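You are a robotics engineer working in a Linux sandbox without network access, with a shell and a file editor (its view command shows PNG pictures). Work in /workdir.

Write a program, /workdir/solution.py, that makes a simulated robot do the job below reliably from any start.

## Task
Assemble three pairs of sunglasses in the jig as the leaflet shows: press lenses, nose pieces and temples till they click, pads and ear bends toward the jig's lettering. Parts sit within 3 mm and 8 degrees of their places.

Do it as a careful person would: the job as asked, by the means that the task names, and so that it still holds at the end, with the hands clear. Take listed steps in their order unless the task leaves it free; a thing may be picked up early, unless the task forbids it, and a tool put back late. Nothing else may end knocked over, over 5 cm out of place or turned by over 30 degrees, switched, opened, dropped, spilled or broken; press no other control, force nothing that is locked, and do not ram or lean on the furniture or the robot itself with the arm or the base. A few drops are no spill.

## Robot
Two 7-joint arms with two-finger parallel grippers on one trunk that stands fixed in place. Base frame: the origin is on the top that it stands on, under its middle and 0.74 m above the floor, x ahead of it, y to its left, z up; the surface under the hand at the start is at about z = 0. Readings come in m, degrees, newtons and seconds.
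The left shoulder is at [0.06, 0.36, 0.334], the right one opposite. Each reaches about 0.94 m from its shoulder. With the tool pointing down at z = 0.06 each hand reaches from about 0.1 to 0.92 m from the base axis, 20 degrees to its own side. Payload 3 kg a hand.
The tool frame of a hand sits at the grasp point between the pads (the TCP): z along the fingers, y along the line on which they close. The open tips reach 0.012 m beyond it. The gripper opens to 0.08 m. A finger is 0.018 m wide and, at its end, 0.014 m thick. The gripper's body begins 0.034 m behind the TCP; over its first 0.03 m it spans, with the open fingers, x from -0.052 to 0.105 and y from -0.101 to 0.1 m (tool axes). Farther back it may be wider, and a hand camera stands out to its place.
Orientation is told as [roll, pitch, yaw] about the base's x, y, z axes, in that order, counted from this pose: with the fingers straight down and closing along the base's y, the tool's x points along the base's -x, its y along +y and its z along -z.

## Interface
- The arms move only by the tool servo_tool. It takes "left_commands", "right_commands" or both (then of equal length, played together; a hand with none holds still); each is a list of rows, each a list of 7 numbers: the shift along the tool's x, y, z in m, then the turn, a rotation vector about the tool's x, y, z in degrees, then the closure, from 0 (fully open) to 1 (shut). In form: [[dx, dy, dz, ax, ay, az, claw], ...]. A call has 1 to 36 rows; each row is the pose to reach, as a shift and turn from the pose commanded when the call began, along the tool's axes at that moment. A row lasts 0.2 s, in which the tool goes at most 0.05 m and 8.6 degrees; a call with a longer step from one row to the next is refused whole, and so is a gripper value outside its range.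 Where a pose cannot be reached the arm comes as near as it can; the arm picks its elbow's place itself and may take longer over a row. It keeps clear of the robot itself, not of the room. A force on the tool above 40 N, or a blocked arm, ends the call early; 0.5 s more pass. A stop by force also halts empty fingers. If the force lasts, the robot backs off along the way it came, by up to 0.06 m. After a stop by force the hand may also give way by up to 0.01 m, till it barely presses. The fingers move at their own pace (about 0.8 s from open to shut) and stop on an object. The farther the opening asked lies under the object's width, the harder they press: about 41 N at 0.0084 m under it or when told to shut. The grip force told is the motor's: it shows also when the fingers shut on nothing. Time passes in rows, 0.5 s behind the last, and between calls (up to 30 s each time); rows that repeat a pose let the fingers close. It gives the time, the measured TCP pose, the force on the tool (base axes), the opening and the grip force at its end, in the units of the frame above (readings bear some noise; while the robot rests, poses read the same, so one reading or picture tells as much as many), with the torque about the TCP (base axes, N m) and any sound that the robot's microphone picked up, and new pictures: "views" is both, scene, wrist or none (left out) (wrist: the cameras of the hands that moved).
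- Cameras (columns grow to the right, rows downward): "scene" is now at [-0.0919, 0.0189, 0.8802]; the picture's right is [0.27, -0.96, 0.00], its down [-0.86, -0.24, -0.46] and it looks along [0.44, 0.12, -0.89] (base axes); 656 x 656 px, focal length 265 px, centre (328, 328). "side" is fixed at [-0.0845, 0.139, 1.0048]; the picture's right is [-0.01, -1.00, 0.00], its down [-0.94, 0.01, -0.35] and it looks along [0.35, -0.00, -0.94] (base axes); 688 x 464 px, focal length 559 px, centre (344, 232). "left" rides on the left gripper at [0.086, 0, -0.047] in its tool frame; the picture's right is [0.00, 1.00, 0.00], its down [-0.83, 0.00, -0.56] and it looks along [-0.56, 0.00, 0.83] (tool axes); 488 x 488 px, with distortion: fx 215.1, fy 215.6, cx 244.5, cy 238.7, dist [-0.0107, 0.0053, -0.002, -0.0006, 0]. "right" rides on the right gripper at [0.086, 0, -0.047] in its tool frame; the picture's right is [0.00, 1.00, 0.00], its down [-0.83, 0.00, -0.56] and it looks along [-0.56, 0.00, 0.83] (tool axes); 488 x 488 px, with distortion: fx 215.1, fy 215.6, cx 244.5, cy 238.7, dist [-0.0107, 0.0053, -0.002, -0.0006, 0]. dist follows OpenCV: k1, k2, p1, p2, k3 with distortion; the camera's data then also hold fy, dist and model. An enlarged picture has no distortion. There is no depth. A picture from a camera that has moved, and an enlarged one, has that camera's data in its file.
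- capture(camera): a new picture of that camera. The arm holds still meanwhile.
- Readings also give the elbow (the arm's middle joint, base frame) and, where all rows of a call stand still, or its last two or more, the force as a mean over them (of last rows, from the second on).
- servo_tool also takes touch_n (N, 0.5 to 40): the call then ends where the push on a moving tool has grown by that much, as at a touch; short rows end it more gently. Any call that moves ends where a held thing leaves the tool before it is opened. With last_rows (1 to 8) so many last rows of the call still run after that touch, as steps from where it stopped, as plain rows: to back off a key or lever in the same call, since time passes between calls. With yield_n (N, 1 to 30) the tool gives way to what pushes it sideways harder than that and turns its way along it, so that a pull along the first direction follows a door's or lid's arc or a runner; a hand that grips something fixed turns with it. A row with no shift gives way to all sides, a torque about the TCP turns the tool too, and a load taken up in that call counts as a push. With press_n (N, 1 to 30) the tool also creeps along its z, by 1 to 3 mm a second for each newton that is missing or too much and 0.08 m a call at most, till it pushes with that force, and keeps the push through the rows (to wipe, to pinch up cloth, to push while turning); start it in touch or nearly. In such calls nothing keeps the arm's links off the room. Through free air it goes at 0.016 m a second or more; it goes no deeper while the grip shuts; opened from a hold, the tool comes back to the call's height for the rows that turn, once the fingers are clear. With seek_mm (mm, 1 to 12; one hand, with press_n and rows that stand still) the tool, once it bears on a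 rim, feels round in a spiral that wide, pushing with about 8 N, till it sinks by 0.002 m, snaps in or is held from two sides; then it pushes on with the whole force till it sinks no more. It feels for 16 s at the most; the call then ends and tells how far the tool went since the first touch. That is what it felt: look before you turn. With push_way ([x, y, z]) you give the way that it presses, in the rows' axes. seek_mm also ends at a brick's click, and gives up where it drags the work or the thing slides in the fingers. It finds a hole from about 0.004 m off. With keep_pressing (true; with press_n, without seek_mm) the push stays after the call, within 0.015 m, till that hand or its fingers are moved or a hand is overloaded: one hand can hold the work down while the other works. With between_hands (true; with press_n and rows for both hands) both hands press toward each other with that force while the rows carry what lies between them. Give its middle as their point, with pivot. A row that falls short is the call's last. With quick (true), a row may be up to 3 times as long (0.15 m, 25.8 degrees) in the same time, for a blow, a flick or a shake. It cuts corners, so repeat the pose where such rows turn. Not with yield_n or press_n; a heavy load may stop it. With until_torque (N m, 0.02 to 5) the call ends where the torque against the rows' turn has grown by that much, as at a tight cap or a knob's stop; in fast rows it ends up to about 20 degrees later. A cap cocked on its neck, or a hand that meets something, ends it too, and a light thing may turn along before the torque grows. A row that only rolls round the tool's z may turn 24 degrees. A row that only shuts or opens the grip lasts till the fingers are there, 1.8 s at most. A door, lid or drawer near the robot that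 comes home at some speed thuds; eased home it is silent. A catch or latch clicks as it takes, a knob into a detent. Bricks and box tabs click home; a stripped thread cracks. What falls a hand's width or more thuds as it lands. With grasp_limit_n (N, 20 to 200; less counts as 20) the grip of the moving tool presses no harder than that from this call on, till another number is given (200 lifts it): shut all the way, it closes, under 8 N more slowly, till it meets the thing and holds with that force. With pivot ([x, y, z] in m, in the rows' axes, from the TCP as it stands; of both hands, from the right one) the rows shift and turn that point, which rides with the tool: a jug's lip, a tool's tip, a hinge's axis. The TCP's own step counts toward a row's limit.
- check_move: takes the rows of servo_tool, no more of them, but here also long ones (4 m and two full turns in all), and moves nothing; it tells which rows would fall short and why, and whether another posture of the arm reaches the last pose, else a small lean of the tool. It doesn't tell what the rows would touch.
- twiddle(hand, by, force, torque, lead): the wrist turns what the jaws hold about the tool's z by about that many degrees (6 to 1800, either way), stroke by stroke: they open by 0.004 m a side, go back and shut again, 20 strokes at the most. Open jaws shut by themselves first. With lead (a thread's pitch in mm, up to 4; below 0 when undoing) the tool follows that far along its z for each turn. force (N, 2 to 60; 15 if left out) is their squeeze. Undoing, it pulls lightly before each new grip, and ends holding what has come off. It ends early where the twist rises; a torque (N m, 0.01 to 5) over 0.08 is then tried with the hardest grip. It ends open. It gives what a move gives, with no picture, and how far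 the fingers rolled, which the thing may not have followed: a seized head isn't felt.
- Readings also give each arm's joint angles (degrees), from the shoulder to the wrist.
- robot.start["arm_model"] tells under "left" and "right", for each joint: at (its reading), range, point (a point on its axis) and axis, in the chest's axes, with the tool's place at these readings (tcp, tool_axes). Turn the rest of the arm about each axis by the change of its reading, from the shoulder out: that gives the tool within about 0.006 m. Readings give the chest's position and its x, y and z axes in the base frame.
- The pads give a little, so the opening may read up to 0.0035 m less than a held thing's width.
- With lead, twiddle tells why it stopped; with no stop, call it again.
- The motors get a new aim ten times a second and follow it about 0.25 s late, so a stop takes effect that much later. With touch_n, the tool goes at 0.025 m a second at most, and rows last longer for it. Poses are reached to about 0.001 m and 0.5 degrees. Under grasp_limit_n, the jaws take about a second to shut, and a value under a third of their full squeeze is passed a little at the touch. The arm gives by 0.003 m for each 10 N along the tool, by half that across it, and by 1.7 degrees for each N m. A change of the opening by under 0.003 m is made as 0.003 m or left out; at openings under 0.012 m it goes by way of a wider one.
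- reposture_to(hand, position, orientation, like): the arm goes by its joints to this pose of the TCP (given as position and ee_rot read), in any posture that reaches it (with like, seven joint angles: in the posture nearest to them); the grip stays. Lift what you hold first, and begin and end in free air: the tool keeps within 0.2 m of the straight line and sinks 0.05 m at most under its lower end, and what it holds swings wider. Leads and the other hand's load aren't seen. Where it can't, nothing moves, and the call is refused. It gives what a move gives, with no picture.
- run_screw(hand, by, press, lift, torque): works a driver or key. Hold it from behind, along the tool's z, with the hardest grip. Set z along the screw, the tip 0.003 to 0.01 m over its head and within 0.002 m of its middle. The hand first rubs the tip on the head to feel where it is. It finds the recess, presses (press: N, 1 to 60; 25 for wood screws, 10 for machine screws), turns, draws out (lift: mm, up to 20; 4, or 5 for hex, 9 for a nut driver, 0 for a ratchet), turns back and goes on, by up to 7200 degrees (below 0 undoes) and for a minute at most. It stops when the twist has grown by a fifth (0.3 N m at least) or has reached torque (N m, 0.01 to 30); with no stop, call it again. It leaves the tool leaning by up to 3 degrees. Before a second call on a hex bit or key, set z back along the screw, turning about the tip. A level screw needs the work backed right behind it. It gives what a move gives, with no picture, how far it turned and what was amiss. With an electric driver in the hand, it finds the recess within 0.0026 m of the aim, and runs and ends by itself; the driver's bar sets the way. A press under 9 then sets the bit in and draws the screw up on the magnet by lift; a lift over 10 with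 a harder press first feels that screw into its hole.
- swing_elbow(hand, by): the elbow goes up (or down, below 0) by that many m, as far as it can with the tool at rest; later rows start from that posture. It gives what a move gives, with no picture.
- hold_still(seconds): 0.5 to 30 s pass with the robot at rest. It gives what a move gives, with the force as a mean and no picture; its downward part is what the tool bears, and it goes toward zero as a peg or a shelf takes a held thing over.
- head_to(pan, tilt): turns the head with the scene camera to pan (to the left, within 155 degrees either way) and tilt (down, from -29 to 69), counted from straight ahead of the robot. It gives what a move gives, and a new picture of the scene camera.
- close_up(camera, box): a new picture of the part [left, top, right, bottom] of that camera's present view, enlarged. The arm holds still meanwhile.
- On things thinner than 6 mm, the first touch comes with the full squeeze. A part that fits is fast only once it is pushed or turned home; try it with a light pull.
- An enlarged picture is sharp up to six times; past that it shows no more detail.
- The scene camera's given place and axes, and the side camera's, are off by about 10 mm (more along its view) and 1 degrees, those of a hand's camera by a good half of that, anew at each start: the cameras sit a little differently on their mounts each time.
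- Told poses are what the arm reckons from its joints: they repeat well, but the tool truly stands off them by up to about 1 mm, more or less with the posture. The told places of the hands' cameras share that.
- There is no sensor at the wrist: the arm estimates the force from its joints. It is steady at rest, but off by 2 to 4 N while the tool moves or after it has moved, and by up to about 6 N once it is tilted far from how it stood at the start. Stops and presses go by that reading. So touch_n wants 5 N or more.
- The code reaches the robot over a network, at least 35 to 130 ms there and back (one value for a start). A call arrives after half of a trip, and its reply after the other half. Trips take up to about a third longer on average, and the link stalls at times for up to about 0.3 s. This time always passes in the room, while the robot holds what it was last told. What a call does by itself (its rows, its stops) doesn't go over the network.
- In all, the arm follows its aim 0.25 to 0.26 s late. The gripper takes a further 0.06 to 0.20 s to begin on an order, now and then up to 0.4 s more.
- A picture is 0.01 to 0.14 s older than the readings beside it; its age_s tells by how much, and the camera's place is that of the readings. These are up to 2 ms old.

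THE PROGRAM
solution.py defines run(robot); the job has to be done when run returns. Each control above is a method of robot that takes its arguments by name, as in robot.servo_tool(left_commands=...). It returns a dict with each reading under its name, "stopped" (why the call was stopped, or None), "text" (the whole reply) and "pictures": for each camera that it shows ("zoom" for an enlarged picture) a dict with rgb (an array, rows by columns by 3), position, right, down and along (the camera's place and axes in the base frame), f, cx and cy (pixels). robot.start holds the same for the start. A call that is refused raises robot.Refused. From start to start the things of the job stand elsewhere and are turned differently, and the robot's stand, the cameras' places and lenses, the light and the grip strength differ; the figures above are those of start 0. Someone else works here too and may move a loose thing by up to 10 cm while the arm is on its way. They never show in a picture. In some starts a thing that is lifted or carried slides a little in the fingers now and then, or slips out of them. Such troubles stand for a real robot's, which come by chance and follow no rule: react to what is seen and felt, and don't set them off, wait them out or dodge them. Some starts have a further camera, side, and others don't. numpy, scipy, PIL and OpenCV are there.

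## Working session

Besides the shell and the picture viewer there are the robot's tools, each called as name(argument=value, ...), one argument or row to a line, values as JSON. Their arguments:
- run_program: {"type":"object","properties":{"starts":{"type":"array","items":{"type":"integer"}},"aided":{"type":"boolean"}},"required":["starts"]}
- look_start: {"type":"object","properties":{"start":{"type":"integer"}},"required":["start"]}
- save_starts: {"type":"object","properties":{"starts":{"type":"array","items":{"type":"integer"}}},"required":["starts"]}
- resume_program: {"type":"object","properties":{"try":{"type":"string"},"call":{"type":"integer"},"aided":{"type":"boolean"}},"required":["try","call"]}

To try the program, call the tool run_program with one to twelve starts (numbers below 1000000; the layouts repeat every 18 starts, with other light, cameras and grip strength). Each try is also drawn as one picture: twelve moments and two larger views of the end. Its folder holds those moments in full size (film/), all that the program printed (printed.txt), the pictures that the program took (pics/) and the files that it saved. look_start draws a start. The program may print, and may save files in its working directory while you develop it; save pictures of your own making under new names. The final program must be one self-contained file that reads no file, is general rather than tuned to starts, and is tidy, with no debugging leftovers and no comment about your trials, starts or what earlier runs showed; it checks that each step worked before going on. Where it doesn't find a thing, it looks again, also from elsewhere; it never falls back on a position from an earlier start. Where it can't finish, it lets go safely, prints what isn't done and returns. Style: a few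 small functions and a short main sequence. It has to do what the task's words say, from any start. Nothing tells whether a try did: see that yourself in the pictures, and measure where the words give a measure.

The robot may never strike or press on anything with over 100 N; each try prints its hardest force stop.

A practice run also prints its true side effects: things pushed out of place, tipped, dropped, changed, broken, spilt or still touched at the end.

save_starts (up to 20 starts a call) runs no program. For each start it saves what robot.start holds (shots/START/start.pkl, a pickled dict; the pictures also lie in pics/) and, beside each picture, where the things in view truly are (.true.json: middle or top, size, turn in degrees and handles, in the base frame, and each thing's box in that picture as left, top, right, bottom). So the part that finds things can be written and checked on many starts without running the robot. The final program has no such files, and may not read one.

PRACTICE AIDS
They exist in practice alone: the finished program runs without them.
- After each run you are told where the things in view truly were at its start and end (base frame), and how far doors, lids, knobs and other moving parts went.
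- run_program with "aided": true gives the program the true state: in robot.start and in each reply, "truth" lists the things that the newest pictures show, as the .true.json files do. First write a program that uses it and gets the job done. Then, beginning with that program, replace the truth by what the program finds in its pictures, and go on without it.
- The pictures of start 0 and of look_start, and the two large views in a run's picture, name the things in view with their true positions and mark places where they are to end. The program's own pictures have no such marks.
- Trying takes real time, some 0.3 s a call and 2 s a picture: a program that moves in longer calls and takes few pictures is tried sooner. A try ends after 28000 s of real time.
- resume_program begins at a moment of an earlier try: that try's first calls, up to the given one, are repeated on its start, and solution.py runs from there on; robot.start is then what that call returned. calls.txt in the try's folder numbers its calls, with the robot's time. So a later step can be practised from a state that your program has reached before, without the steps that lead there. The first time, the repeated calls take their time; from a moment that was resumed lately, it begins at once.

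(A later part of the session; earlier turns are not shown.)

```bash
cd /workdir; cat src/60_plan.py
```

```text
# ---------------------------------------------------------------- planning

Stop = namedtuple('Stop', 'arm pose hover joints')
CORNERS = np.indices((2, 2, 2)).reshape(3, -1).T
PALM = np.vstack([low + CORNERS[1::2] * (high - low) for low, high in hand_boxes(0, 0)[:5]])
KNUCKLES, BERTH = ((0, -62, -70), (0, 62, -70)), 141.5     # the robot keeps these that far from its feet's axes


def clearance(poses, boxes, obstacles, cap=15, table=0):
    """For each pose of some boxes, their distance from the table and from obstacle points, up to a cap."""
    room = np.full(len(poses), float(cap))
    for low, high in boxes:
        corners = apply(poses, low + CORNERS * (high - low)).reshape(len(poses), 8, 3)
        room = np.minimum(room, corners[:, :, 2].min(1) - table)
        near = obstacles
        for axis in (2, 1, 0):
            span = corners[..., axis]
            near = near[(near[:, axis] > span.min() - cap) & (near[:, axis] < span.max() + cap)]
        if len(near):
            beyond = np.abs(apply(shift(*-(low + high) / 2) @ inv(poses), near)) - (high - low) / 2
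            room = np.minimum(room, (norm(np.maximum(beyond, 0), axis=2) + np.minimum(beyond.max(2), 0)).min(1))
    return room


def relief(things, shave=2):
    """A function that tells how far points lie above the table, or above (shape, pose) pairs shaved at their sides."""
    heights = np.zeros((2000, 2000), np.float32)
    triangles = np.vstack([apply(pose, shape.triangles) for shape, pose in things])
    for corners in triangles[np.argsort(triangles[:, :, 2].mean(1))]:
        cv2.fillConvexPoly(heights, np.int32(corners[:, :2] + 1000.5), corners[:, 2].mean())
    heights = cv2.erode(heights, np.ones((2 * shave + 1, 2 * shave + 1)))
    return lambda points: points[..., 2] - sample(heights, points[..., :2] + 1000)


class Room:
    """The free room round one arm, among obstacle points."""

    def __init__(self, arm, obstacles):
        self.arm, self.points = arm, obstacles
        self.tall = KDTree(obstacles[(obstacles[:, 2] > 23) & (norm(obstacles[:, :2] - arm.base, axis=1) > 105)])

    def around_arm(self, joints):
        """For each row of joint angles, the distance of the elbow, forearm and wrist from everything."""
        bones = self.arm.chain.bones(joints)[:, 5:]
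        beside = np.hypot(norm(bones[:, :, :2] - self.arm.base * (1, -1), axis=2), np.maximum(bones[:, :, 2] - 400, 0))
        nearest, _ = self.tall.query(bones, distance_upper_bound=80)
        return np.min([bones[:, :, 2] - 25, beside - 102, nearest], (0, 2)) - 58

    def around_hand(self, poses, cap=15):
        """For each tool pose, the distance of the hand as it is now, with its load, from everything."""
        arm = self.arm
        room = clearance(poses, hand_boxes(arm.width, arm.width), self.points, cap)
        if arm.held:
            room = np.minimum(room, clearance(poses @ inv(arm.grip.pose), arm.held.kind.box, self.points, cap))
        return room

    def along(self, path):
        """For each row of joint angles, the distances of the hand with its load and of the arm from everything."""
        pieces = np.array_split(self.arm.chain.forward(path)[0], len(path) // 10 + 1)
        return np.c_[np.concatenate([self.around_hand(poses) for poses in pieces]), self.around_arm(path)]

    def posture(self, pose, hover, joints_before):
        """The cheapest (cost, Stop) that lets the arm go straight between a hover pose and a pose."""
        chain = self.arm.chain
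        high = chain.postures(hover) if norm(place(pose) - chain.points[0]) < 1000 else []
        if not len(high):
            return None
        low, usable = chain.solve(pose, high)
        room = self.around_arm(np.vstack([high, low])).reshape(2, -1).min(0)
        usable &= (np.abs(high - low).max(1) < 40) & (room > 0) & (np.maximum(np.abs(high), np.abs(low))[:, 2] < 47)
        costs = (chain.strain(high) + chain.strain(low)) / 2 + np.abs(high - joints_before).max(1) / 300
        costs = np.where(usable, costs + np.maximum(0, 1 - room / 20), np.inf)
        return (costs.min(), Stop(self.arm, pose, hover, high[costs.argmin()])) if usable.any() else None

    def approach(self, pose, hand, joints_before, load=None, load_pose=None):
        """The cheapest (cost, Stop) for coming straight down to a pose with the boxes of a hand and of its load."""
        points = self.points[norm(self.points[:, :2] - place(pose)[:2], axis=1) < 240]
        if clearance(pose[None], hand, points, 1)[0] < .2:
            return None
        line = frame(np.outer(np.arange(8, 210, 8), UP))
        way = room = clearance(line @ pose, hand, points)
        if load is not None:
            overhead = points[points[:, 2] > max(35, place(pose)[2] - 20)]
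            way = np.minimum(way, clearance(line @ load_pose, load, overhead, table=-np.inf))
            room = np.minimum(room, clearance(line @ load_pose, load, points))
        room = np.where(np.minimum.accumulate(way) > .2, room, 0)[4:]
        heights = np.nonzero(room > np.clip(room.max() - 1, 5, 12))[0] + 4
        offer = self.posture(pose, line[heights[0]] @ pose, joints_before) if len(heights) else None
        snugness = 2 - clearance(shift(z=2) @ pose[None], hand, points, 2)[0]
        return offer and (offer[0] + heights[0] / 15 + 1.2 * snugness, offer[1])


def cheapest(options, price, enough=4):
    """Prices (estimate, option) pairs, the most hopeful first. Returns the best (cost, result), or None."""
    offers = []
    for estimate, option in sorted(options, key=first):
        if len(offers) >= enough or estimate >= min(map(first, offers), default=np.inf):
            break
        if offer := price(*option):
            offers.append((estimate + offer[0], offer[1]))
    return min(offers, key=first, default=None)


def reach_estimate(arm, poses):
    """A rough cost of tool poses, from their lean, their distances from the shoulders and the failures near them."""
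    bases, ends = arm.base * [(1, 1), (1, -1)], apply(poses, KNUCKLES)
    own, other = (norm(place(poses)[..., :2] - base, axis=-1) for base in bases)
    clear = np.all([(norm(ends[..., :2] - base, axis=-1) > BERTH) | (ends[..., 2] > 450) for base in bases], (0, -1))
    failures = sum((norm(place(poses - old), axis=-1) < 30) & (norm((poses - old)[..., :3, :3], axis=(-2, -1)) < .4)
                   for old in arm.failures)
    awkward = np.maximum(0, 330 - own) / 50 + np.maximum(0, own - 680) / 80 + np.maximum(0, 300 - other) / 100
    lean = angle(-poses[..., :3, 2], UP)
    usable = clear & (lean < 82) & (lowest(poses, PALM) > 0) & (failures < 2)
    return np.where(usable, lean / 25 + awkward + 3 * failures, np.inf)


def waypoints(route, step):
    """The postures along a route after its first, at most a step apart in each joint but the last."""
    counts = np.ceil(np.abs(np.diff(route, axis=0) * ([1] * 6 + [.6])).max(1) / step + 1e-9).astype(int)
    return np.vstack([np.linspace(a, b, count + 1)[1:] for a, b, count in zip(route, route[1:], counts)])


def stepping_stones(arm, goal):
    """Yields postures to go by on the way to a goal, the plainest first: the way it came is one."""
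    def lifted(joints, height):
        pose = arm.chain.forward(joints[None])[0][0]
        return arm.chain.solve(shift(z=max(0, height - pose[2, 3])) @ pose, joints[None], 8)[0][0]

    for height in (100, 160, 230, 320, 420):
        yield from (lifted(joints, height) for joints in (arm.joints, goal, (arm.joints + goal) / 2))
    yield from arm.trail
    for _ in range(300):
        blend = rng.dirichlet((.5, .5, .2)) @ (arm.joints, goal, arm.parked) + rng.normal(size=7) * rng.uniform(3, 25)
        yield lifted(np.clip(blend, arm.chain.low, arm.chain.high), rng.uniform(50, 400))


def find_route(room, goal, plain=True):
    """A list of postures that leads clear of everything from the arm's present one to a goal, or None."""
    def clear(a, b):
        return all((room.along(waypoints([a, b], step)) > need).all() for step in (8, 1.5))

    start = room.arm.joints
    need = np.minimum(room.along(np.array([start, goal])).min(0) - 3, 10)
    if plain and clear(start, goal):
        return [start, goal]
    trees = [[start]], [[goal]]
    for stone in islice(stepping_stones(room.arm, goal), 0 if plain else 15, None):
        nearest = [sorted(tree, key=lambda path: norm(path[-1] - stone) + 40 * len(path))[:3] for tree in trees]
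        links = [next((path + [stone] for path in paths if clear(path[-1], stone)), None) for paths in nearest]
        if all(links):
            return links[0] + links[1][-2::-1]
        for tree, link in zip(trees, links):
            tree += [link] if link else []
    return None


def travel(stop, room):
    """Takes the arm to the stop's hover pose by a way that is clear of the obstacles."""
    for plain in (True, False, False):
        route = find_route(room, stop.joints, plain)
        if route and all(stop.arm.swing(joints) for joints in waypoints(route, 45)[:-1]):
            if stop.arm.swing(stop.joints, stop.hover):
                stop.arm.trail = [*route[-2::-1], *stop.arm.trail][:12]
                return
    stop.arm.failures.append(stop.pose)
    raise Mishap(f'the {stop.arm.name} arm found no way')
```

```bash
cd /workdir; cat src/50_arm.py; cat src/40_parts.py
```

```text
# ---------------------------------------------------------------- the arms

class Mishap(Exception):
    """A step did not go as meant."""


class Gone(Mishap):
    """A part is no longer where it was."""

    def __init__(self, part, how):
        super().__init__(f'a {part.kind.name} {how}')
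        self.part = part


class Chain:
    """The kinematics of one arm."""

    def __init__(self, start, name):
        model = start['arm_model'][name]
        chest = frame(np.multiply(start['chest position'], 1000), np.transpose(start['chest axes']))
        self.points = apply(chest, np.multiply(model['point'], 1000))
        self.axes = unit(model['axis'] @ chest[:3, :3].T)
        self.tool = chest @ frame(np.multiply(model['tcp'], 1000), np.transpose(model['tool_axes']))
        self.rest = np.array(model['at'])
        self.low, self.high = np.transpose(model['range']) + [[4], [-4]]
        self.low[1] = -60       # the arm is not to swing back, where nothing is known of the room

    def forward(self, joints):
        """For rows of joint angles: the tool's poses, and points on and directions of the joints' axes."""
        turns = Rotation.from_rotvec((self.axes * (joints - self.rest)[:, :, None]).reshape(-1, 3), degrees=True)
        axes, offset, points, ways = np.eye(3)[None].repeat(len(joints), 0), 0, [], []
        for point, axis, rotation in zip(self.points, self.axes, turns.as_matrix().reshape(-1, 7, 3, 3).swapaxes(0, 1)):
            points.append(axes @ point + offset)
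            ways.append(axes @ axis)
            axes = axes @ rotation
            offset = points[-1] - axes @ point
        return frame(offset, axes) @ self.tool, np.stack(points, 1), np.stack(ways, 1)

    def solve(self, pose, joints, rounds=30):
        """Moves rows of joint angles toward a tool pose. Returns them, and which of them reach it."""
        for _ in range(rounds):
            tools, points, ways = self.forward(joints)
            angles = Rotation.from_matrix(pose[:3, :3] @ tools[:, :3, :3].swapaxes(1, 2)).as_rotvec()
            errors = np.c_[place(pose) - place(tools), 200 * angles]
            if np.abs(errors).max() < .5:
                break
            effects = np.concatenate([np.cross(ways, place(tools)[:, None] - points), 200 * ways], 2)
            weights = np.tile([1, 1, .3, 1, 1, 1, 1], (len(joints), 1))
            for _ in range(2):
                weighted = effects * weights[:, :, None]
                pulls = np.linalg.solve(weighted.swapaxes(1, 2) @ effects + 100 * np.eye(6), errors[:, :, None])
                steps = np.degrees(weighted @ pulls)[:, :, 0]
                weights = np.where(np.where(steps < 0, joints <= self.low, joints >= self.high), .001, weights)
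            joints = np.clip(joints + steps / np.maximum(1, np.abs(steps).max(1)[:, None] / 25), self.low, self.high)
        return joints, np.abs(errors).max(1) < 1

    def postures(self, pose):
        """Rows of joint angles that reach a tool pose."""
        sign, (x, y, _) = self.axes[0, 2], place(pose) - self.points[0]
        bends = [(0, 0, 40), (25, 0, 40), (-25, 0, 40), (0, 70, 15), (0, -70, 15)]
        bends += [(elbow, wrist, -15) for elbow in (-30, 0, 30) for wrist in (-140, 140)]
        seeds = np.array([(sign * np.degrees(np.arctan2(y, x)), 10, a, 130, b, c, 0) for a, b, c in bends])
        roll = inv(self.forward(seeds)[0]) @ pose
        seeds[:, 6] = (sign * np.degrees(np.arctan2(roll[:, 1, 0] - roll[:, 0, 1], roll[:, 0, 0] + roll[:, 1, 1]))
                       + 225) % 360 - 225
        joints, reached = self.solve(pose, seeds)
        return joints[reached]

    def strain(self, joints):
        """How awkward postures are: twisted, or near the joints' ends."""
        room = np.minimum(joints - self.low, self.high - joints)
        return np.abs(joints[:, 4]) / 100 + np.abs(joints[:, 2]) / 60 + np.maximum(0, 1.5 - room / 8).sum(1)

    def bones(self, joints):
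        """The middles of balls that fill the arm from the shoulder to the wrist, for rows of joint angles."""
        tools, points, ways = (np.swapaxes(array, 0, 1) for array in self.forward(joints))
        shoulder = [points[1] + side * ways[1] for side in (-70, 0, 70)]
        elbow = [points[2], points[3] - 55 * ways[3], points[3] + 55 * ways[3]]
        forearm = np.linspace(points[3], points[4], 5)
        wrist = [*forearm[3:] - 72 * ways[5], points[6] - 107 * tools[:3, :, 2].T, points[6]]
        return np.stack([*shoulder, *np.linspace(points[1], points[2], 4)[1:-1], *elbow, *forearm, *wrist], 1)


def hand_boxes(narrow, wide):
    """The room that the hand takes with its jaws between two openings, as low and high corners in the tool frame."""
    boxes = [(-24, -105, -100, 24, 105, -32), (-36, -50, -110, 36, 50, -42), (-48, -48, -200, 48, 48, -97),
             (-56, -19, -88, -28, 19, -40), (30, -21, -103, 113, 21, -42)]
    for half, inner, outer, back, tip in ((5.5, 0, 14.5, 0, 12), (8.8, 0, 15, -7, 9.5), (10, 8, 21, -16, -6),
                                          (10.5, 13, 27, -37, -16)):
        near, far = narrow / 2 + inner, wide / 2 + outer
        boxes += [(-half, near, back, half, far, tip), (-half, -far, back, half, -near, tip)]
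    return np.reshape(boxes, (-1, 2, 3))


@cache
def hand_cloud(narrow, wide, step):
    return Shape(*[box(*corners.T.ravel()) for corners in hand_boxes(narrow, wide)]).cloud(step)


BALL = 70 * unit(Shape(box(-1, 1, -1, 1, -1, 1)).cloud(.5))


def camera_pose(shot):
    axes = Rotation.from_matrix(np.transpose([shot['right'], shot['down'], shot['along']])).as_matrix()
    return frame(np.multiply(shot['position'], 1000), axes)


class Arm:
    """One arm with its gripper and camera."""

    def __init__(self, robot, name):
        self.robot, self.name, self.chain = robot, name, Chain(robot.start, name)
        self.lens = robot.start['pictures'][name]
        self.mount, self.grey, self.claw, self.snapped = np.eye(4), 160, 0, False
        self.held, self.grip, self.failures, self.trail = None, None, [], []
        self.read(robot.start)
        self.aim, self.camera = self.pose, inv(self.pose) @ camera_pose(self.lens)
        self.base = self.chain.points[0, :2]
        self.foot = Shape(solid(lathe(*self.base, [(100, 0), (100, 20), (82, 50), (82, 420)], 40))).cloud(15)
        self.parking = shift(350, self.base[1], 700) @ DOWN
        postures = self.chain.postures(self.parking)
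        self.parked = postures[self.chain.strain(postures).argmin()]

    def read(self, reply):
        position, angles = np.multiply(reply[f'{self.name}_position'], 1000), reply[f'{self.name}_ee_rot']
        self.pose = frame(position) @ turn('xyz', *angles) @ DOWN
        self.joints = np.array(reply[f'{self.name}_joint angles'])
        self.width, self.push = reply[f'{self.name}_gripper_width'] * 1000, reply[f'{self.name}_contact_force'][2]
        self.snapped |= 'snap' in reply['text']
        if self.held:
            self.held.pose = self.pose @ inv(self.grip.pose)
            if self.width < 1.2 or 'left the tool' in reply['text']:
                part, self.held, self.aim = self.held, None, self.pose
                raise Gone(part, 'slipped out of the fingers')
            if self.width < self.grip.width - (6 if self.grip.rough else self.held.kind.leeway):
                self.grip, self.aim = self.grip._replace(width=self.width, rough=True), self.pose
                raise Mishap(f'a {self.held.kind.name} has turned in the fingers')
        return reply

    def body(self, joints):
        """Points on the arm and its hand in a posture."""
        bones, tool = self.chain.bones(joints[None])[0], self.chain.forward(joints[None])[0][0]
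        return np.vstack([self.foot, *bones[:, None] + BALL, apply(tool, hand_cloud(0, 80, 15))])

    def play(self, poses, **options):
        """Leads the tool through poses, one a row."""
        rows = np.c_[twist(inv(self.aim) @ np.array(poses)) / ([1000] * 3 + [1] * 3), np.full(len(poses), self.claw)]
        try:
            reply = self.read(self.robot.servo_tool(**{f'{self.name}_commands': rows.tolist()}, **options))
        except self.robot.Refused:
            raise Mishap(f'the {self.name} arm refused a move') from None
        strayed = reply['stopped'] or norm(place(poses[-1]) - place(self.pose)) > 1.5
        self.aim = self.pose if strayed else poses[-1]
        return reply

    def glide(self, goal, step=12, **options):
        """Moves the tool in a straight line."""
        way = twist(inv(self.aim) @ goal)
        count = int(np.clip(np.ceil(max(norm(way[:3]) / step, norm(way[3:]) / 4)), 1, 35))
        return self.play([*self.aim @ untwist(np.linspace(0, way, count + 1)[1:]), goal], **options)

    def lower(self, goal):
        """Moves over a pose, then gently down to it or to a touch. Returns how far above it the tool ends."""
        self.glide(shift(z=self.aim[2, 3] - goal[2, 3]) @ goal)
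        if self.aim[2, 3] - goal[2, 3] < 25 or not self.glide(shift(z=18) @ goal, 4, touch_n=8)['stopped']:
            self.glide(goal, 1.2, touch_n=6)
        return self.pose[2, 3] - goal[2, 3]

    def rise(self, height):
        """Lifts the tool straight up to a height."""
        for _ in range(2):
            if self.pose[2, 3] < height - 3:
                self.glide(shift(z=height - self.aim[2, 3]) @ self.aim, 8)

    def jaws(self, opening, **options):
        claw = float(np.clip(1 - opening / 80, 0, 1))
        if claw != self.claw or options:
            self.claw = claw
            self.play([self.aim] * 2, **options)

    def release(self, opening):
        """Slackens the grip before it opens, so that the pads do not flick a light part away."""
        self.held = None
        self.jaws(self.width)
        self.jaws(opening)

    def press(self):
        """Pushes down harder and harder, then eases off. Tells whether something snapped.

        The arm gives sideways as it pushes. Bare fingertips are led back, or they would drag the part round."""
        way, start = (-self.aim[2, :3]).tolist(), self.pose
        pushes = [(0, dict(press_n=force, push_way=way)) for force in range(6, 31, 4)] + [(1.2, {}), (1, {}), (4, {})]
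        for depth, options in pushes:
            x, y, _ = place(start - self.pose) * (self.held is None)
            if self.snapped or self.play([shift(x, y, -depth) @ self.aim] * 4, **options)['stopped']:
                break
        if self.push > 8:
            self.glide(shift(z=(self.push - 4) / 3) @ self.aim, 1.5)
        return self.snapped

    def swing(self, joints, pose=None, halve=True):
        """Goes by the joints to a posture, or leads the tool along the same way. Tells whether it got there."""
        pose = self.chain.forward(joints[None])[0][0] if pose is None else pose
        goal = dict(position=(place(pose) / 1000).tolist(), orientation=roll_pitch_yaw(pose @ DOWN).tolist())
        try:
            reply = self.read(self.robot.reposture_to(hand=self.name, like=joints.tolist(), **goal))
            self.aim = self.pose if reply['stopped'] else pose
        except self.robot.Refused:
            if np.abs(joints - self.joints)[[2, 4]].max() > 30:
                return halve and self.swing((self.joints + joints) / 2, None, False) and self.swing(joints, pose, False)
            reply = self.play([*self.chain.forward(np.linspace(self.joints, joints, 31)[1:-1])[0], pose, pose])
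        if reply['stopped']:
            self.failures.append(pose)
            raise Mishap(f'the {self.name} arm was stopped on its way')
        return norm(place(self.pose) - place(pose)) < 5

    def outline(self):
        """The hand as a (shape, pose) pair."""
        return Shape(*finger_solids(self.width), box(-21, 21, -102, 102, -100, -36)), self.pose

    def snap(self, point=None, radius=0, blockers=()):
        """An enlarged picture of what lies within a radius of a point, or of the whole view."""
        lens, size = self.lens, len(self.lens['rgb'])
        corner, side = np.zeros(2), size
        if point is not None:
            local = apply(inv(self.pose @ self.camera @ self.mount), point)[0]
            side = np.clip(2 * lens['f'] * radius * norm(local) / local[2] ** 2, size / 6, size)
            corner = np.clip(local[:2] / local[2] * lens['f'] + (lens['cx'], lens['cy']) - side / 2, 0, size - side)
        window = [int(v) for v in (*corner, *corner + side)]
        shot = self.robot.close_up(camera=self.name, box=window)['pictures']['zoom']
        return Picture(shot['rgb'], camera_pose(shot) @ self.mount, shot['f'], np.array([shot['cx'], shot['cy']]) - .5,
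                       self.grey, [self.outline(), *blockers])


# ---------------------------------------------------------------- the parts and their grips

Grip = namedtuple('Grip', 'pose opening width cost rough', defaults=[False])
Seat = namedtuple('Seat', 'kind colour place')
TILTS = range(-40, 41, 10)


def tip_drop(tilt):
    """How far the rounded fingertips reach below the middle of the pads when the hand leans."""
    sine, cosine = np.sin(np.radians(abs(tilt))), np.cos(np.radians(tilt))
    return max(x * sine + z * cosine for x, z in ((5.5, 9), (7.9, 7.6), (8.8, 5.7)))


def grips(tips, opening, width, cost=0, tilts=TILTS):
    """Grips that close along the y of a frame, with the fingertips just down to its origin."""
    return [Grip(tips @ shift(z=tip_drop(tilt)) @ turn('y', tilt) @ turn('z', flip) @ DOWN @ shift(z=-3),
                 opening, width, cost + abs(tilt) / 40) for tilt in tilts for flip in (0, 180)]


def yaws(step, stop=360, rest=np.eye(4)):
    return list(turns('z', range(0, stop, step)) @ rest)


def tilted(attitudes, tilts, asides):
    """Four groups of attitudes that are tilted, toward the four sides."""
    return [[turn('yz', tilt, way + aside) @ turn('z', -way - aside) @ attitude
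             for tilt, aside, attitude in product(tilts, asides, attitudes)] for way in range(0, 360, 90)]


@dataclass(eq=False)
class Kind:
    """A sort of part."""
    name: str
    count: int
    shape: Shape
    tint: tuple
    attitudes: list                 # groups of ways in which it may lie
    grips: list
    twins: tuple = (np.eye(4),)     # turns that leave it the same
    flips: tuple = (np.eye(4),)     # turns that only leave it looking the same
    rests: tuple = (np.eye(4),)     # how it can be laid down
    leans: tuple = (0,)             # how far from level it may come to its seat
    grain: float = .45              # mm a pixel for fitting
    sure: float = .27               # the merit from which a sighting counts
    force: float = 22               # of the grip
    slack: float = 3                # how far above a grip the fingers may stop
    leeway: float = 2.5             # how far the jaws may close on it as it settles between them
    gap: float = 3.5                # how far above its seat it may touch

    def __post_init__(self):
        self.cloud = self.shape.cloud(2)
        self.hull = self.cloud[ConvexHull(self.cloud).vertices]
        self.box = np.array([[self.cloud.min(0), self.cloud.max(0)]])


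class Part:
    def __init__(self, kind, pose, merit):
        self.kind, self.pose, self.merit, self.seat, self.tries = kind, pose, merit, None, 0
        self.may_have_tumbled, self.was_held, self.presses = True, False, 0

    def middle(self):
        return apply(self.pose, self.kind.shape.middle)[0]

    def cloud(self):
        return apply(self.pose, self.kind.cloud)

    def stands(self):
        return np.ptp(self.cloud()[:, 2]) > 125

    def is_doubtful(self):
        """A part that has defied several tries to grip it may be a mistaken sighting."""
        return not self.seat and not self.was_held and self.tries % 5 == 4

    def may_be_flipped(self):
        return self.may_have_tumbled and self.kind in LENS.values()

    def rough_grips(self):
        """Grips across the part as it lies, or across its upper portion. They serve to move it but may let it turn."""
        found, cloud = [], self.cloud()
        for yaw, share in product(yaws(10, 180), (0, .6)):
            points = apply(inv(yaw), cloud[cloud[:, 2] >= np.quantile(cloud[:, 2], share)])
            sides = [points[np.abs(points[:, 1] - end(points[:, 1])) < .7] for end in (np.min, np.max)]
            a, b = (side.mean(0) for side in sides)
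            if (np.abs(b - a) < (13, 60, 5)).all() and np.ptp(np.vstack(sides)[:, 0]) < 45:
                for depth in (.3, 1, 3):
                    aside = rng.uniform(-4, 4) * (self.tries > 2)
                    tips = inv(self.pose) @ yaw @ shift(*(a + b) / 2) @ shift(aside, 0, -abs(b[2] - a[2]) / 2 - depth)
                    found += grips(tips, b[1] - a[1] + 9, b[1] - a[1], 4 + 9 * share + abs(b[0] - a[0]) / 8 - depth / 4,
                                   (-54, -46, -35, -24, -12, 0, 12, 24, 35, 46, 54))
        return [grip._replace(rough=True) for grip in found]


def front_kind(colour, tint):
    lens = LENSES[colour]
    bridge = 23.2 if colour == 'black' else 27.5
    choices = grips(shift(z=1.2), 52, bridge) + grips(shift(z=2.8), 52, bridge, 1.5)
    for side in (-1, 1):
        choices += grips(shift(0, 33 * side, 1.5) @ turn('z', 90), 2 * lens[0] + 18, 2 * lens[0] + 7, 2.5)
        choices += grips(shift(8, 67 * side, 6) @ turn('z', 90), 24, 12, 3.5)
        inner, outer = (oval(0, 33 * side, 1.2, *lens, offset, 12) for offset in (-1.3, 4))
        for a, b in zip(inner, outer):
            if abs(a[0]) > 1:
                heading = np.degrees(np.arctan2(a[0] - b[0], b[1] - a[1]))
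                choices += grips(frame((a + b) / 2) @ turn('z', heading), 15, 5, 4, range(-40, 41, 20))
    choices += [Grip(shift(z=6.4) @ turn('x', 180) @ pose, opening, width, cost + 4 * (width < 20), width < 20)
                for pose, opening, width, cost, _ in choices]
    rests = [np.eye(4), turn('yx', 11, 180)]
    return Kind(f'{colour} front', 1, front_shape(lens), tint, [yaws(5, rest=rest) for rest in rests], choices,
                rests=rests, leeway=6, gap=2.5)


def lens_kind(colour, name, tint):
    half_x, half_y, _ = LENSES[colour]
    choices = grips(shift(z=-.5), 2 * half_y + 12, 2 * half_y - 1, 2)
    for aside, height, cost in ((0, -.5, 0), (0, .6, 3), (-4, .3, 4), (4, .3, 4)):
        choices += grips(shift(0, aside, height) @ turn('z', 90), 2 * half_x + 12, 2 * half_x - 1, cost)
    flat, flips = yaws(180 if half_x == half_y else 30, 180), [np.eye(4), shift(z=2) @ turn('x', 180)]
    attitudes = [flat, *tilted(flat, (30, 55), (-30, 0, 30)), yaws(10, rest=turn('y', 85))]
    return Kind(f'{name} lens', 2, lens_shape(LENSES[colour]), tint, attitudes, choices,
                twins=yaws(20 if half_x == half_y else 180), flips=flips, rests=flips, leans=(0, -6, 6),
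                sure=.3, slack=1.5, gap=7)


def nose_kind():
    choices, flips = [], [np.eye(4), turn('x', 180)]
    for side in (-1, 1):
        across = turn('z', -17.6 * side) @ shift(-8, -4.05 * side)
        choices += grips(across @ shift(z=-2.8), 30, 19) + grips(across, 26, 19, 1.5)
    sideways = turn('zx', -17.6, 90)
    attitudes = [yaws(15), yaws(15, rest=sideways) + yaws(20, rest=turn('y', -90)), *tilted(yaws(15), [30], [0])]
    return Kind('nose piece', 3, nose_shape(), ((.1, .03, -.02), (.5, .06, .06)), attitudes, choices,
                flips=flips, rests=[*flips, *sideways @ flips], grain=.23, sure=.24)


def temple_kind(colour, tint):
    choices = [grip for x, z, cost in ((-4, 94, 0), (-8, 101, .5), (-12.5, 107, 1))
               for grip in grips(shift(x, 0, z), 22, 4.5, cost, range(-50, 51, 10))]
    places = (80, 6.2, 4), (62, 6.9, 4.5), (44, 8, 5), (28, 9.3, 6), (16, 9.6, 7)
    for roll, (z, width, cost) in product(range(0, 360, 90), places):
        across, height = (width, 4.5) if roll % 180 else (4.5, width)
        choices += grips(shift(z=z) @ turn('yz', 90, roll) @ shift(z=.8 - height / 2), 20, across, cost)
    attitudes = [yaws(4, rest=turn('yzx', 12, roll, 90)) for roll in range(0, 360, 45)]
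    return Kind(f'{colour} temple', 2, temple_shape(), tint, attitudes, choices,
                rests=[*turns('x', (90, -90)), *turns('y', (-60, 60))], sure=.2, force=200, gap=4)


FRONT = {'cream': front_kind('cream', ((-.08, .08, -.16), (.4, .1, .1))),
         'red': front_kind('red', ((-1.1, 1.05, -.08), (.5, .35, .2))),
         'black': front_kind('black', ((-1.6, .1, -.1), (.5, .2, .2)))}
TEMPLE = {'cream': temple_kind('cream', ((-.25, .12, -.2), (.4, .08, .09))),
          'red': temple_kind('red', ((-1.2, .95, -.22), (.5, .35, .22))),
          'black': temple_kind('black', ((-1.55, .2, -.25), (.5, .18, .25)))}
LENS = {'cream': lens_kind('cream', 'blue', ((-.8, -.25, .7), (.45, .3, .35))),
        'red': lens_kind('red', 'brown', ((-1.15, .5, -.55), (.45, .2, .28))),
        'black': lens_kind('black', 'green', ((-1, -.45, -.4), (.45, .25, .25)))}
NOSE = nose_kind()
KINDS = [*FRONT.values(), *LENS.values(), NOSE, *TEMPLE.values()]
STEPS = [[Seat(FRONT[c], c, (row, 0, 13)) for c, row in ROWS.items()],
         [Seat(LENS[c], c, (row, y, 15.6)) for c, row in ROWS.items() for y in (-33, 33)],
         [Seat(NOSE, c, (row + 8, 0, 23.8)) for c, row in ROWS.items()],
         [Seat(TEMPLE[c], c, (row + 8, y, 25.4)) for c, row in ROWS.items() for y in (-66.5, 66.5)]]


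def merit(kind, pose, pictures):
    """From 0 to 1, how well the pictures show a part of this kind at a pose."""
    marks = []
    for picture in pictures:
        colours = skin_colours(kind.shape, pose, picture)
        suits = likeness(colours, picture.grey, kind.tint).sum() / max(len(colours), 10)
        marks.append(support(kind.shape, pose, picture, max(kind.grain, .35)) * suits ** .5)
    return np.prod(marks) ** (1 / len(marks))


def sightings(kind, pictures, point, reach, count, guesses=()):
    """The likeliest parts of a kind within reach of a point, the best first."""
    shape, seeds, found = kind.shape, [(pose, pictures) for pose in guesses], []
    for picture, attitudes in product(pictures, kind.attitudes):
        rough = matches(shape, kind.tint, attitudes, picture, np.r_[point[:2], 14], reach, 4 * kind.grain)
        views = sorted(pictures, key=lambda other: other is not picture)
        seeds += [(pose, views) for pose in rough[:count + 6] if picture.shows(apply(pose, shape.middle))[0]][:count]
    for (pose, views), tilt in product(seeds, (1.5, 15)):
        if likeness(skin_colours(shape, pose, views[0]), views[0].grey, kind.tint).sum() > 10:
            pose = fit(shape, pose, views, (2, 2, 2, tilt, tilt, 8, 7), max(kind.grain, .35))
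            way_up = guesses[0][:3, 2] + .6 * UP if guesses else UP
            pose = max(pose @ kind.flips, key=lambda flipped: flipped[:3, 2] @ way_up)
            lies_flat = np.abs(pose[2, :3]).max() > .998
            found.append(Part(kind, pose, merit(kind, pose, pictures) * (1 if lies_flat else .92)))
    return sorted(found, key=lambda part: -part.merit)
```

```bash
cd /workdir; cat runs/043_start109/printed.txt | head -60; wc -l runs/043_start109/calls.txt; head -5 runs/043_start109/calls.txt; ls runs/043_start109 runs/043_start109/pics | head -30; cat tmp/t10.py; cat tmp/why.py; cat dev/hooks.py
```

```text
Trying again: a cream front is no longer where it was.
Trying again: a red front is no longer where it was.
Trying again: the left arm found no way.
Trying again: a cream front cannot be moved from where it lies.
Trying again: the left arm found no way.
Trying again: the left arm found no way.
Trying again: the left arm found no way.
Trying again: a cream front cannot be moved from where it lies.
Trying again: a cream front cannot be moved from where it lies.
Trying again: a cream front cannot be moved from where it lies.
Trying again: a cream front cannot be moved from where it lies.
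Trying again: a cream front cannot be moved from where it lies.
Trying again: a cream front cannot be moved from where it lies.
Trying again: a cream front cannot be moved from where it lies.
Trying again: a cream front cannot be moved from where it lies.
Trying again: a cream front cannot be moved from where it lies.
Trying again: a cream front cannot be moved from where it lies.
Trying again: a cream front cannot be moved from where it lies.
Trying again: a cream front cannot be moved from where it lies.
Trying again: a cream front cannot be moved from where it lies.
Trying again: a cream front cannot be moved from where it lies.
Trying again: a cream front cannot be moved from where it lies.
Trying again: a cream front cannot be moved from where it lies.
Trying again: a cream front cannot be moved from where it lies.
Trying again: a cream front cannot be moved from where it lies.
Trying again: a cream front cannot be moved from where it lies.
Trying again: a cream front cannot be moved from where it lies.
Trying again: a cream front cannot be moved from where it lies.
Stopped: gave up on a cream front.
Not done: cream front of the cream pair, blue lens of the cream pair, blue lens of the cream pair, brown lens of the red pair, brown lens of the red pair, green lens of the black pair, green lens of the black pair, nose piece of the cream pair, nose piece of the red pair, nose piece of the black pair, cream temple of the cream pair, cream temple of the cream pair, red temple of the red pair, red temple of the red pair, black temple of the black pair, black temple of the black pair
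1142 runs/043_start109/calls.txt
1 5.6 s servo_tool
2 10.1 s servo_tool
3 11.8 s reposture_to
4 13.9 s reposture_to
5 16.6 s reposture_to
runs/043_start109:
calls.txt
film
film.png
pics
printed.txt
solution.py

runs/043_start109/pics:
000_left.json
000_left.png
000_right.json
000_right.png
000_scene.json
000_scene.png
000_side.json
000_side.png
008_zoom.json
008_zoom.png
011_zoom.json
011_zoom.png
016_zoom.json
016_zoom.png
020_zoom.json
020_zoom.png
024_zoom.json
024_zoom.png
026_zoom.json
026_zoom.png
028_zoom.json
import sys; sys.path.insert(0,'/workdir/tmp')
from why import *
class Stop_(Exception): pass
def go(self,stop): raise Stop_(stop)
Cell.go=go; Arm.jaws=lambda *a,**k:None
import sol
och=sol.cheapest
def test(r,n,x,y):
    c=state(r,n); p=near(c,x,y)
    for b in c.arms: b.width=30
    print(r,p.kind.name,show(inv(c.jig)@p.pose),'tucks',c.tucks(p),'tries',p.tries); t=time.time()
    p.tries=1
    k=move_aside(c,p).pick(); print(' pick',k and (k.stop.arm.name,k.grip.cost,show(inv(c.jig)@k.stop.pose@DOWN)),time.time()-t); t=time.time()
    last=[]
    def ch(o,pr,*a):
        r=och(o,pr,*a); last.append(r); return r
    sol.cheapest=ch
    try: nudge(c,p)
    except Stop_ as s: o=last[-1]; print(' nudge %.1f'%o[0],o[1][0].arm.name,show(inv(c.jig)@o[1][0].pose@DOWN),o[1][1:],time.time()-t)
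    except Mishap as e: print(' ',e,time.time()-t)
    sol.cheapest=och
if __name__=='__main__':
    test('036_start42',644,-19,3); test('036_start37',661,57,215); test('036_start40',725,40,-83); test('036_start46',1794,-35,6); test('036_start46',1819,-39,-39); test('036_start46',1829,-35,-72)
import sys; sys.path.insert(0,'/workdir/dev')
from tools import *
def why(room,pose,hand,load,jb):
    points = room.points[norm(room.points[:, :2] - place(pose)[:2], axis=1) < 240]
    sn = clearance(pose[None], hand, points, 4)[0]
    if sn<.2: return 'snug%.1f'%sn
    line = frame(np.outer(np.arange(8, 210, 8), UP)) @ pose
    overhead = points[points[:, 2] > max(35, place(pose)[2] - 20)]
    r = np.minimum(clearance(line, hand, points), clearance(line@load[1], load[0], overhead))
    free = (np.minimum.accumulate(r) > .2) & (np.minimum(r, clearance(line@load[1], load[0], points)) > 5)
    h = np.nonzero(free[4:])[0] + 4
    if not len(h): return 'line'
    ch=room.arm.chain; hover=line[h[0]]
    high=ch.postures(hover)
    if not len(high): return 'noIK'
    low,us=ch.solve(pose,high)
    if not us.any(): return 'noIKlow'
    rm=room.around_arm(np.vstack([high,low])).reshape(2,-1).min(0)
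    o=room.posture(pose,hover,jb)
    if o: return 'OK%.1f'%o[0]
    return 'post '+' '.join('r%d/j%d/q%d'%(a,b,c) for a,b,c,u in zip(rm,np.abs(high-low).max(1),low[:,2],us) if u)
def table(c,part,pose=None,rough=False,arms=None,only=None):
    pose=part.pose if pose is None else pose; k=part.kind
    for a in arms or c.arms:
        room=c.room(a,part); C=Counter(); ex={}
        for i,(tw,g) in enumerate([*product(k.twins,k.grips),*product([np.eye(4)],part.rough_grips() if rough else [])]):
            T=pose@tw@g.pose
            if T[2,2]<-.55 and abs(T[2,1])<.6:
                w=why(room,T,hand_boxes(g.width,g.opening),(k.box,inv(g.pose)),a.joints); key=w[:4].rstrip('0123456789.-'); C[key]+=1; ex.setdefault(key,[]).append((w,int(angle(-T[:3,2],UP)),round(float(g.cost),1)))
        print(a.name,dict(C)); 
        for key in ex:
            if key in('OK','post'): print('   ',ex[key][:6])
            if key=='snug': print('   best snug',max(ex[key],key=lambda e:float(e[0][4:])))
def first_state(r):
    ns=sorted(int(f.split('/')[-1][:-4]) for f in glob.glob(rundir(r)+'/s/*.pkl')); c=state(r,ns[0])
    for b in c.arms: b.joints,b.pose,b.width=b.parked,b.parking,30
    return c
def near(c,x,y): return min(c.parts,key=lambda p:norm(place(inv(c.jig)@p.pose)[:2]-(x,y)))
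if __name__=='__main__':
    r,x,y=sys.argv[1],float(sys.argv[2]),float(sys.argv[3]); c=first_state(r); p=near(c,x,y)
    print(p.kind.name,show(p.pose),'%.2f'%p.merit); table(c,p,rough=len(sys.argv)>4)


# ================================================================ DEV HOOKS
import os, pickle, time, traceback, sys
np.set_printoptions(suppress=True, linewidth=200, precision=1)
_G = dict(n=0, t=0, pic=0, truth=None, quiet=0, cell=None)
def say(*a):
    with open('log.txt', 'a') as f: f.write('%4d %5.0f %4.0f ' % (_G['n'], _G['t'], time.process_time()) + ' '.join(str(x) for x in a) + '\n')
def _show(T): return '%s%s' % (place(T).round(1), Rotation.from_matrix(T[:3, :3]).as_euler('xyz', degrees=True).round(1))
def _rel(T):
    c = _G['cell']; return _show(T if c is None or c.jig is None else inv(c.jig) @ T)
class _Proxy:
    def __init__(s, r): s.r, s.start, s.Refused = r, r.start, r.Refused
    def __getattr__(s, name):
        def call(**kw):
            try: r = getattr(s.r, name)(**kw)
            except s.r.Refused as e:
                _G['n'] += 1; say('   REFUSED', name, str(e)[:200], {k: np.round(v, 3) for k, v in kw.items() if k in ('position', 'like')}); raise
            _G['n'] += 1; _G['t'] = r.get('t', _G['t'])
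            if _G['t'] > 3800: raise RuntimeError('dev time cap')
            if r.get('truth') is not None: _G['truth'] = r['truth']
            if name != 'close_up':
                h = kw.get('hand') or ('left' if 'left_commands' in kw else 'right')
                extra = [l for l in r['text'].split('\n') if l and not l.startswith(('left_', 'right_', 't:', 'chest', 'head', 'truth', 'left joints', 'right joints', 'stopped in', 'stops so'))]
                say('   .', name[:5], h[0], {k: v for k, v in kw.items() if k.endswith('_n') or k.endswith('_mm')} or '', np.array(r[h + '_position']) * 1e3, np.array(r[h + '_ee_rot']).round().astype(int),
                    'F', np.array(r[h + '_contact_force']).round().astype(int), 'w%.1f' % (r[h + '_gripper_width'] * 1e3), 'q%s' % np.array(r[h + '_joint angles']).round().astype(int) if name[0] == 'r' else '',
                    ' | '.join(extra)[:200], ('STOP ' + r['stopped'][-110:]) if r['stopped'] else '')
            return r
        return call
def _wrap(owner, name, after=None, before=None):
    f = getattr(owner, name) if owner else globals()[name]
    def g(*a, **k):
        if before: before(*a, **k)
        r = f(*a, **k)
        try: after and after(r, *a, **k)
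        except Exception as e: say('HOOK ERROR', name, repr(e))
        return r
    setattr(owner, name, g) if owner else globals().__setitem__(name, g)
def _snapped(P, arm, *a, **k):
    _G['pic'] += 1; P.id = _G['pic']; os.makedirs('p', exist_ok=True)
    pickle.dump(dict(png=cv2.imencode('.jpg', P.image[:, :, ::-1], [1, 96])[1], camera=P.camera, focal=P.focal, centre=P.centre, grey=P.grey, tool=arm.pose, hand=arm.name,
                     blockers=[(s.triangles, T) for s, T in P.blockers], truth=_G['truth']), open('p/%d.pkl' % P.id, 'wb'))
    say('   pic', P.id, arm.name[0])
def _name(shape):
    return next((k.name for k in KINDS if k.shape is shape), 'JIG' if shape is JIG else 'STATION' if shape is STATION else 'SHEET' if shape is SHEET else 'fingers')
def _fitted(T, shape, guess, pictures, *a, **k):
    with open('fits.pkl', 'ab') as f: pickle.dump((_name(shape), [p.id for p in pictures], guess, T, a), f)
    if not _G['quiet']: say('  fit', _name(shape), [p.id for p in pictures], _rel(T), 'd', twist(inv(guess) @ T), 'sup %.2f' % support(shape, T, pictures[0], .45))
def _true(part):
    key = part.kind.name.replace(' front', ' sunglass').replace(' temple', ' click')
    T = [t for t in _G['truth'] or [] if key in t['name']]
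    if not T: return ''
    t = min(T, key=lambda t: norm(np.array(t['centre']) * 1e3 - part.middle()))
    return 'TRUE d%s tilt %s' % (part.middle() - np.array(t['centre']) * 1e3, t['tilt'])
def _hush(*a, **k): _G['quiet'] += 1
def _sighted(found, kind, pictures, *a, **k):
    _G['quiet'] -= 1
    with open('sight.pkl', 'ab') as f: pickle.dump((kind.name, [p.id for p in pictures], [(p.merit, p.pose) for p in found]), f)
    if found and (found[0].merit > .1 or len(pictures) > 1):
        say('  sight', kind.name, [p.id for p in pictures], ' '.join('%.2f' % p.merit for p in found), _rel(found[0].pose), _true(found[0]))
def _planned(k, move):
    say(' plan', move.kind.name, k and '%s cost %.1f open %d%s pick %s' % (k.stop.arm.name, k.grip.cost, k.grip.opening, ' rough' * k.grip.rough, _rel(k.stop.pose @ DOWN)))
def _state(cell, seat):
    say('WORK', seat.kind.name, seat.colour, seat.place)
    os.makedirs('s', exist_ok=True)
    pickle.dump(dict(jig=cell.jig, leaflet=cell.leaflet, arm=cell.arm and cell.arm.name, arms=[(a.mount, a.grey, a.claw, a.aim, a.joints) for a in cell.arms], pic=_G['pic'], n=_G['n'],
                     parts=[(p.kind.name, p.pose, p.merit, p.seat and (p.seat.colour, p.seat.place), p.tries) for p in cell.parts], tumbled=[p.may_have_tumbled for p in cell.parts]), open('s/%d.pkl' % _G['n'], 'wb'))
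_wrap(None, 'silhouette', lambda r, p, *a: setattr(r, 'id', p.id)); _wrap(Arm, 'snap', _snapped); _wrap(None, 'fit', _fitted); _wrap(None, 'sightings', _sighted, _hush); _wrap(Move, 'pick', _planned); _wrap(None, 'work_on', None, _state)
_wrap(Cell, '__init__', lambda r, c, *a: _G.update(cell=c))
_wrap(Cell, 'calibrate', lambda r, c, arm: say('CALIB', arm.name, twist(arm.mount).round(2).tolist(), _show(c.jig), arm.grey))
_wrap(Cell, 'read_rack', lambda r, c: say('RACK', [(p.kind.name[:3], round(float(p.merit), 2)) for p in c.parts]))
_wrap(Cell, 'search', lambda r, c, *a, **k: say('SEARCHED missing', [k.name for k in c.missing()]))
_wrap(None, 'measure_hold', lambda r, arm, *a: say(' HOLD', arm.held.kind.name, twist(inv(_G['g0']) @ arm.grip.pose)), lambda arm, *a: _G.update(g0=arm.grip.pose))
_wrap(Arm, 'lower', lambda r, arm, goal: arm.held and say(' GAP', arm.held.kind.name, '%.1f' % (r - 2)))
_wrap(None, 'press_home', lambda r, c, part, *a: say(' PRESSED', part.kind.name, r))
_wrap(None, 'insert', lambda r, c, part, *a: say('DONE', part.kind.name, _rel(part.pose)))
_wrap(None, 'lies_at', lambda r, p, goal: misfit(p, goal) < 10 and say(' YAW', p.kind.name, r, twist(inv(goal) @ p.pose), '%.1f' % misfit(p, goal), [t['yaw'] for t in _G['truth'] or [] if norm(np.array(t['centre']) * 1e3 - p.middle()) < 8]))
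_wrap(None, 'check_fronts', lambda r, c: say(' ASIDE', 'FRONTS', len(c.seated_fronts())))
_wrap(None, 'coax', None, lambda *a: say(' ASIDE', 'COAX'))
_wrap(None, 'nudge', None, lambda c, part: say(' ASIDE', 'NUDGE'))
_wrap(None, 'set_aside', None, lambda c, part: say(' ASIDE', part.kind.name))
_wrap(None, 'hand_over', lambda r, c, g: say(' PASSED', twist(inv(g.pose) @ c.arm.grip.pose), 'w', c.arm.width), lambda c, g: say(' ASIDE', 'RELAY'))
_wrap(None, 'bow', lambda r, *a: say('  bow', np.round(r, 2).tolist()))
_wrap(None, 'check_side', lambda r, c: say(' ASIDE', 'side %s' % ('flipped' if (inv(_G['g1']) @ c.arm.grip.pose)[2, 2] < 0 else 'same')), lambda c: _G.update(g1=c.arm.grip.pose))
_wrap(None, 'set_on', None, lambda c, way, gap: say('  put', _rel(way.stop.pose @ DOWN), 'goal', _rel(way.goal)))
def print(*a): say('PRINT', *a); a[0].startswith('Trying') or sys.stdout.write(' '.join(map(str, a))[:90] + '\n')
def _modes(mode):
    """practice faults: flip = lenses put upside down, dropX = parts let fall while carried, tossX = the same from a steeply leaning hand"""
    R = np.random.default_rng(_G['start']); all_steps = list(STEPS); dropped = Counter()
    if mode == 'flip':
        STEPS[:] = all_steps[:2]
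        def spoil(cell, seats):
            for kind in LENS.values() if seats is all_steps[1] else []:
                try:
                    part = max(loose(cell, kind), key=lambda p: p.pose[2, 2]); say('WORK spoil', kind.name)
                    measure(cell, part); m = move_aside(cell, part); down = m.goals[:, 2, 2] < 0
                    m = Move(cell, part, m.goals[down][:12], turns('y', [0]), m.costs[:1, down][:, :12]); m.may_pass = lambda: True
                    m.second_grips = None; gs = [g._replace(pose=kind.flips[1] @ g.pose) for g in kind.grips if g.cost < 1.2]
                    m.seconds = cache(lambda arm: sorted([(6 + c + w.grip.cost, w) for c, w in filter(None, [m.way(arm, g, arm.parked) for g in gs])], key=first))
                    if not (k := m.pick()): continue
                    take(cell, part, k); stop = deliver(m, 8); let_go(cell.arm, stop)
                    part.pose = shift(z=1) @ part.pose @ kind.flips[1]; part.may_have_tumbled = True; part.tries = -2
                except Mishap as e: say('PRINT spoil', e); recover(cell, e)
        _wrap(None, 'work_on', None, lambda cell, seat: seat.kind in LENS.values() and not _G.get('spoilt') and (_G.update(spoilt=1), spoil(cell, all_steps[1])))
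    if mode == 'nose': STEPS[:] = [all_steps[0], all_steps[2]]
    if mode[:4] in ('drop', 'toss'):
        k = 'FLNT'.index(mode[4]); STEPS[:] = [all_steps[i] for i in sorted({0, k})]
        def drop(cell, way, gap):
            arm = cell.arm; part = arm.held; stop = way.stop
            if gap < 8 and part.kind in [s.kind for s in all_steps[k]] and dropped[part.kind] < (3 if k == 2 else 1) and sum(dropped.values()) < 3:
                dropped[part.kind] += 1; blend = R.uniform(0, 1)
                joints = arm.joints + blend * (stop.joints - arm.joints); pose = arm.chain.forward(joints[None])[0][0]
                pose = shift(z=25) @ pose @ turn('y', R.uniform(-25, 25)); joints = arm.chain.solve(pose, joints[None])[0][0]
                if mode[:4] == 'toss':
                    tries = [frame(place(cell.jig) + (R.uniform(-190, -150), R.uniform(-80, 80), 95)) @ yaw @ turn('y', -80) @ DOWN for yaw in yaws(20)]
                    room = cell.room(arm); tries = [t for t in tries if room.around_hand(t[None])[0] > 10]
                    offer = cheapest([(0, (t, t, arm.joints)) for t in tries], room.posture)
                    if offer: pose, joints = offer[1].pose, offer[1].joints
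                cell.go(Stop(arm, pose, pose, joints)); say('PRINT DROP', part.kind.name)
                arm.robot.servo_tool(**{arm.name + '_commands': [[0] * 6 + [max(0, 1 - (arm.width + 25) / 80)]] * 3}); arm.play([arm.aim] * 6)
        _wrap(None, 'set_on', None, drop)
def _which(robot):
    """the start's number, by its saved first picture"""
    best = (9, 0)
    for n in dict(l.split() for l in open('/workdir/tmp/modes.txt')):
        S = pickle.load(open(f'/workdir/shots/{n}/start.pkl', 'rb'))
        best = min(best, (sum(np.abs(np.subtract(S['pictures'][c]['position'], robot.start['pictures'][c]['position'])).sum() for c in ('left', 'right', 'scene')), int(n)))
    return best[1] if best[0] < .001 else 0
_run = run
def run(robot):
    proxy = _Proxy(robot); _G['start'] = 0 if os.path.exists('/workdir/tmp/resume.txt') else _which(robot)
    _modes(dict(l.split() for l in open('/workdir/tmp/modes.txt')).get(str(_G['start']), ''))
    if os.path.exists('/workdir/tmp/resume.txt'):
        folder, n = open('/workdir/tmp/resume.txt').read().split()
        S = pickle.load(open(f'/workdir/runs/{folder}/s/{n}.pkl', 'rb')); first = pickle.load(open(f'/workdir/runs/{folder}/start.pkl', 'rb'))
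        _G.update(n=S['n'], pic=S['pic']); proxy.start = first
        def prepare(c):
            c.leaflet = S['leaflet']; c.set_jig(S['jig']); c.arm = next((a for a in c.arms if a.name == S['arm']), None)
            for a, (a.mount, a.grey, a.claw, a.aim, _) in zip(c.arms, S['arms']): a.read(robot.start)
            for name, pose, m, seat, tries in S['parts']:
                p = Part(next(k for k in KINDS if k.name == name), pose, m); p.tries = tries; p.may_have_tumbled = S.get('tumbled', [0] * 99)[len(c.parts)]; c.parts.append(p)
                p.seat = seat and next(s for step in STEPS for s in step if s.kind is p.kind and (s.colour, s.place[1]) == (seat[0], seat[1][1]))
        Cell.prepare = prepare
    else:
        pickle.dump(dict(robot.start), open('start.pkl', 'wb'))
    try: _run(proxy)
    except Exception:
        say(traceback.format_exc()); sys.stdout.write(traceback.format_exc()[-200:])
    say('END')
if os.path.exists('/workdir/tmp/steps.txt'): STEPS[:] = STEPS[:int(open('/workdir/tmp/steps.txt').read())]
```

```bash
cd /workdir; tail -1 runs/043_start109/calls.txt; tail -1 runs/043_start114/calls.txt; cat runs/043_start114/printed.txt | uniq -c | cut -c1-150; ls runs/043_start114/film
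```

```text
1142 3054.7 s reposture_to
2715 5389.4 s reposture_to
      1 Trying again: the fingers missed a black front.
      1 Trying again: a black front is no longer where it was.
      1 Trying again: a black front does not go down.
      1 Trying again: a black front slipped out of the fingers.
      1 Trying again: a brown lens slipped out of the fingers.
      1 Trying again: the fingers missed a nose piece.
      1 Trying again: a green lens slipped out of the fingers.
      1 Trying again: a green lens cannot be moved from where it lies.
      1 Trying again: a brown lens cannot be set down as it is held.
      2 Trying again: a green lens cannot be moved from where it lies.
      2 Trying again: a brown lens cannot be moved from where it lies.
      2 Trying again: a brown lens slipped out of the fingers.
      1 Trying again: a brown lens cannot be set down as it is held.
      1 Trying again: a nose piece did not click.
      1 Trying again: the right arm found no way.
      6 Trying again: a nose piece does not go down.
      3 Trying again: a nose piece does not lie on its seat.
      1 Trying again: a nose piece does not go down.
      1 Trying again: a nose piece does not lie on its seat.
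      5 Trying again: a nose piece does not go down.
      1 Trying again: a nose piece did not click.
      1 Trying again: the fingers missed a black front.
      1 Trying again: a black front is no longer where it was.
      1 Trying again: a black front was not found.
      1 Stopped: gave up on a black front.
      1 Not done: black front of the black pair, nose piece of the black pair, cream temple of the cream pair, cream temple of the cream pair, red tem
00_0s.png
01_81s.png
02_202s.png
03_530s.png
04_919s.png
05_1282s.png
06_1823s.png
07_2520s.png
08_3264s.png
09_4012s.png
10_4685s.png
11_5389s.png
```

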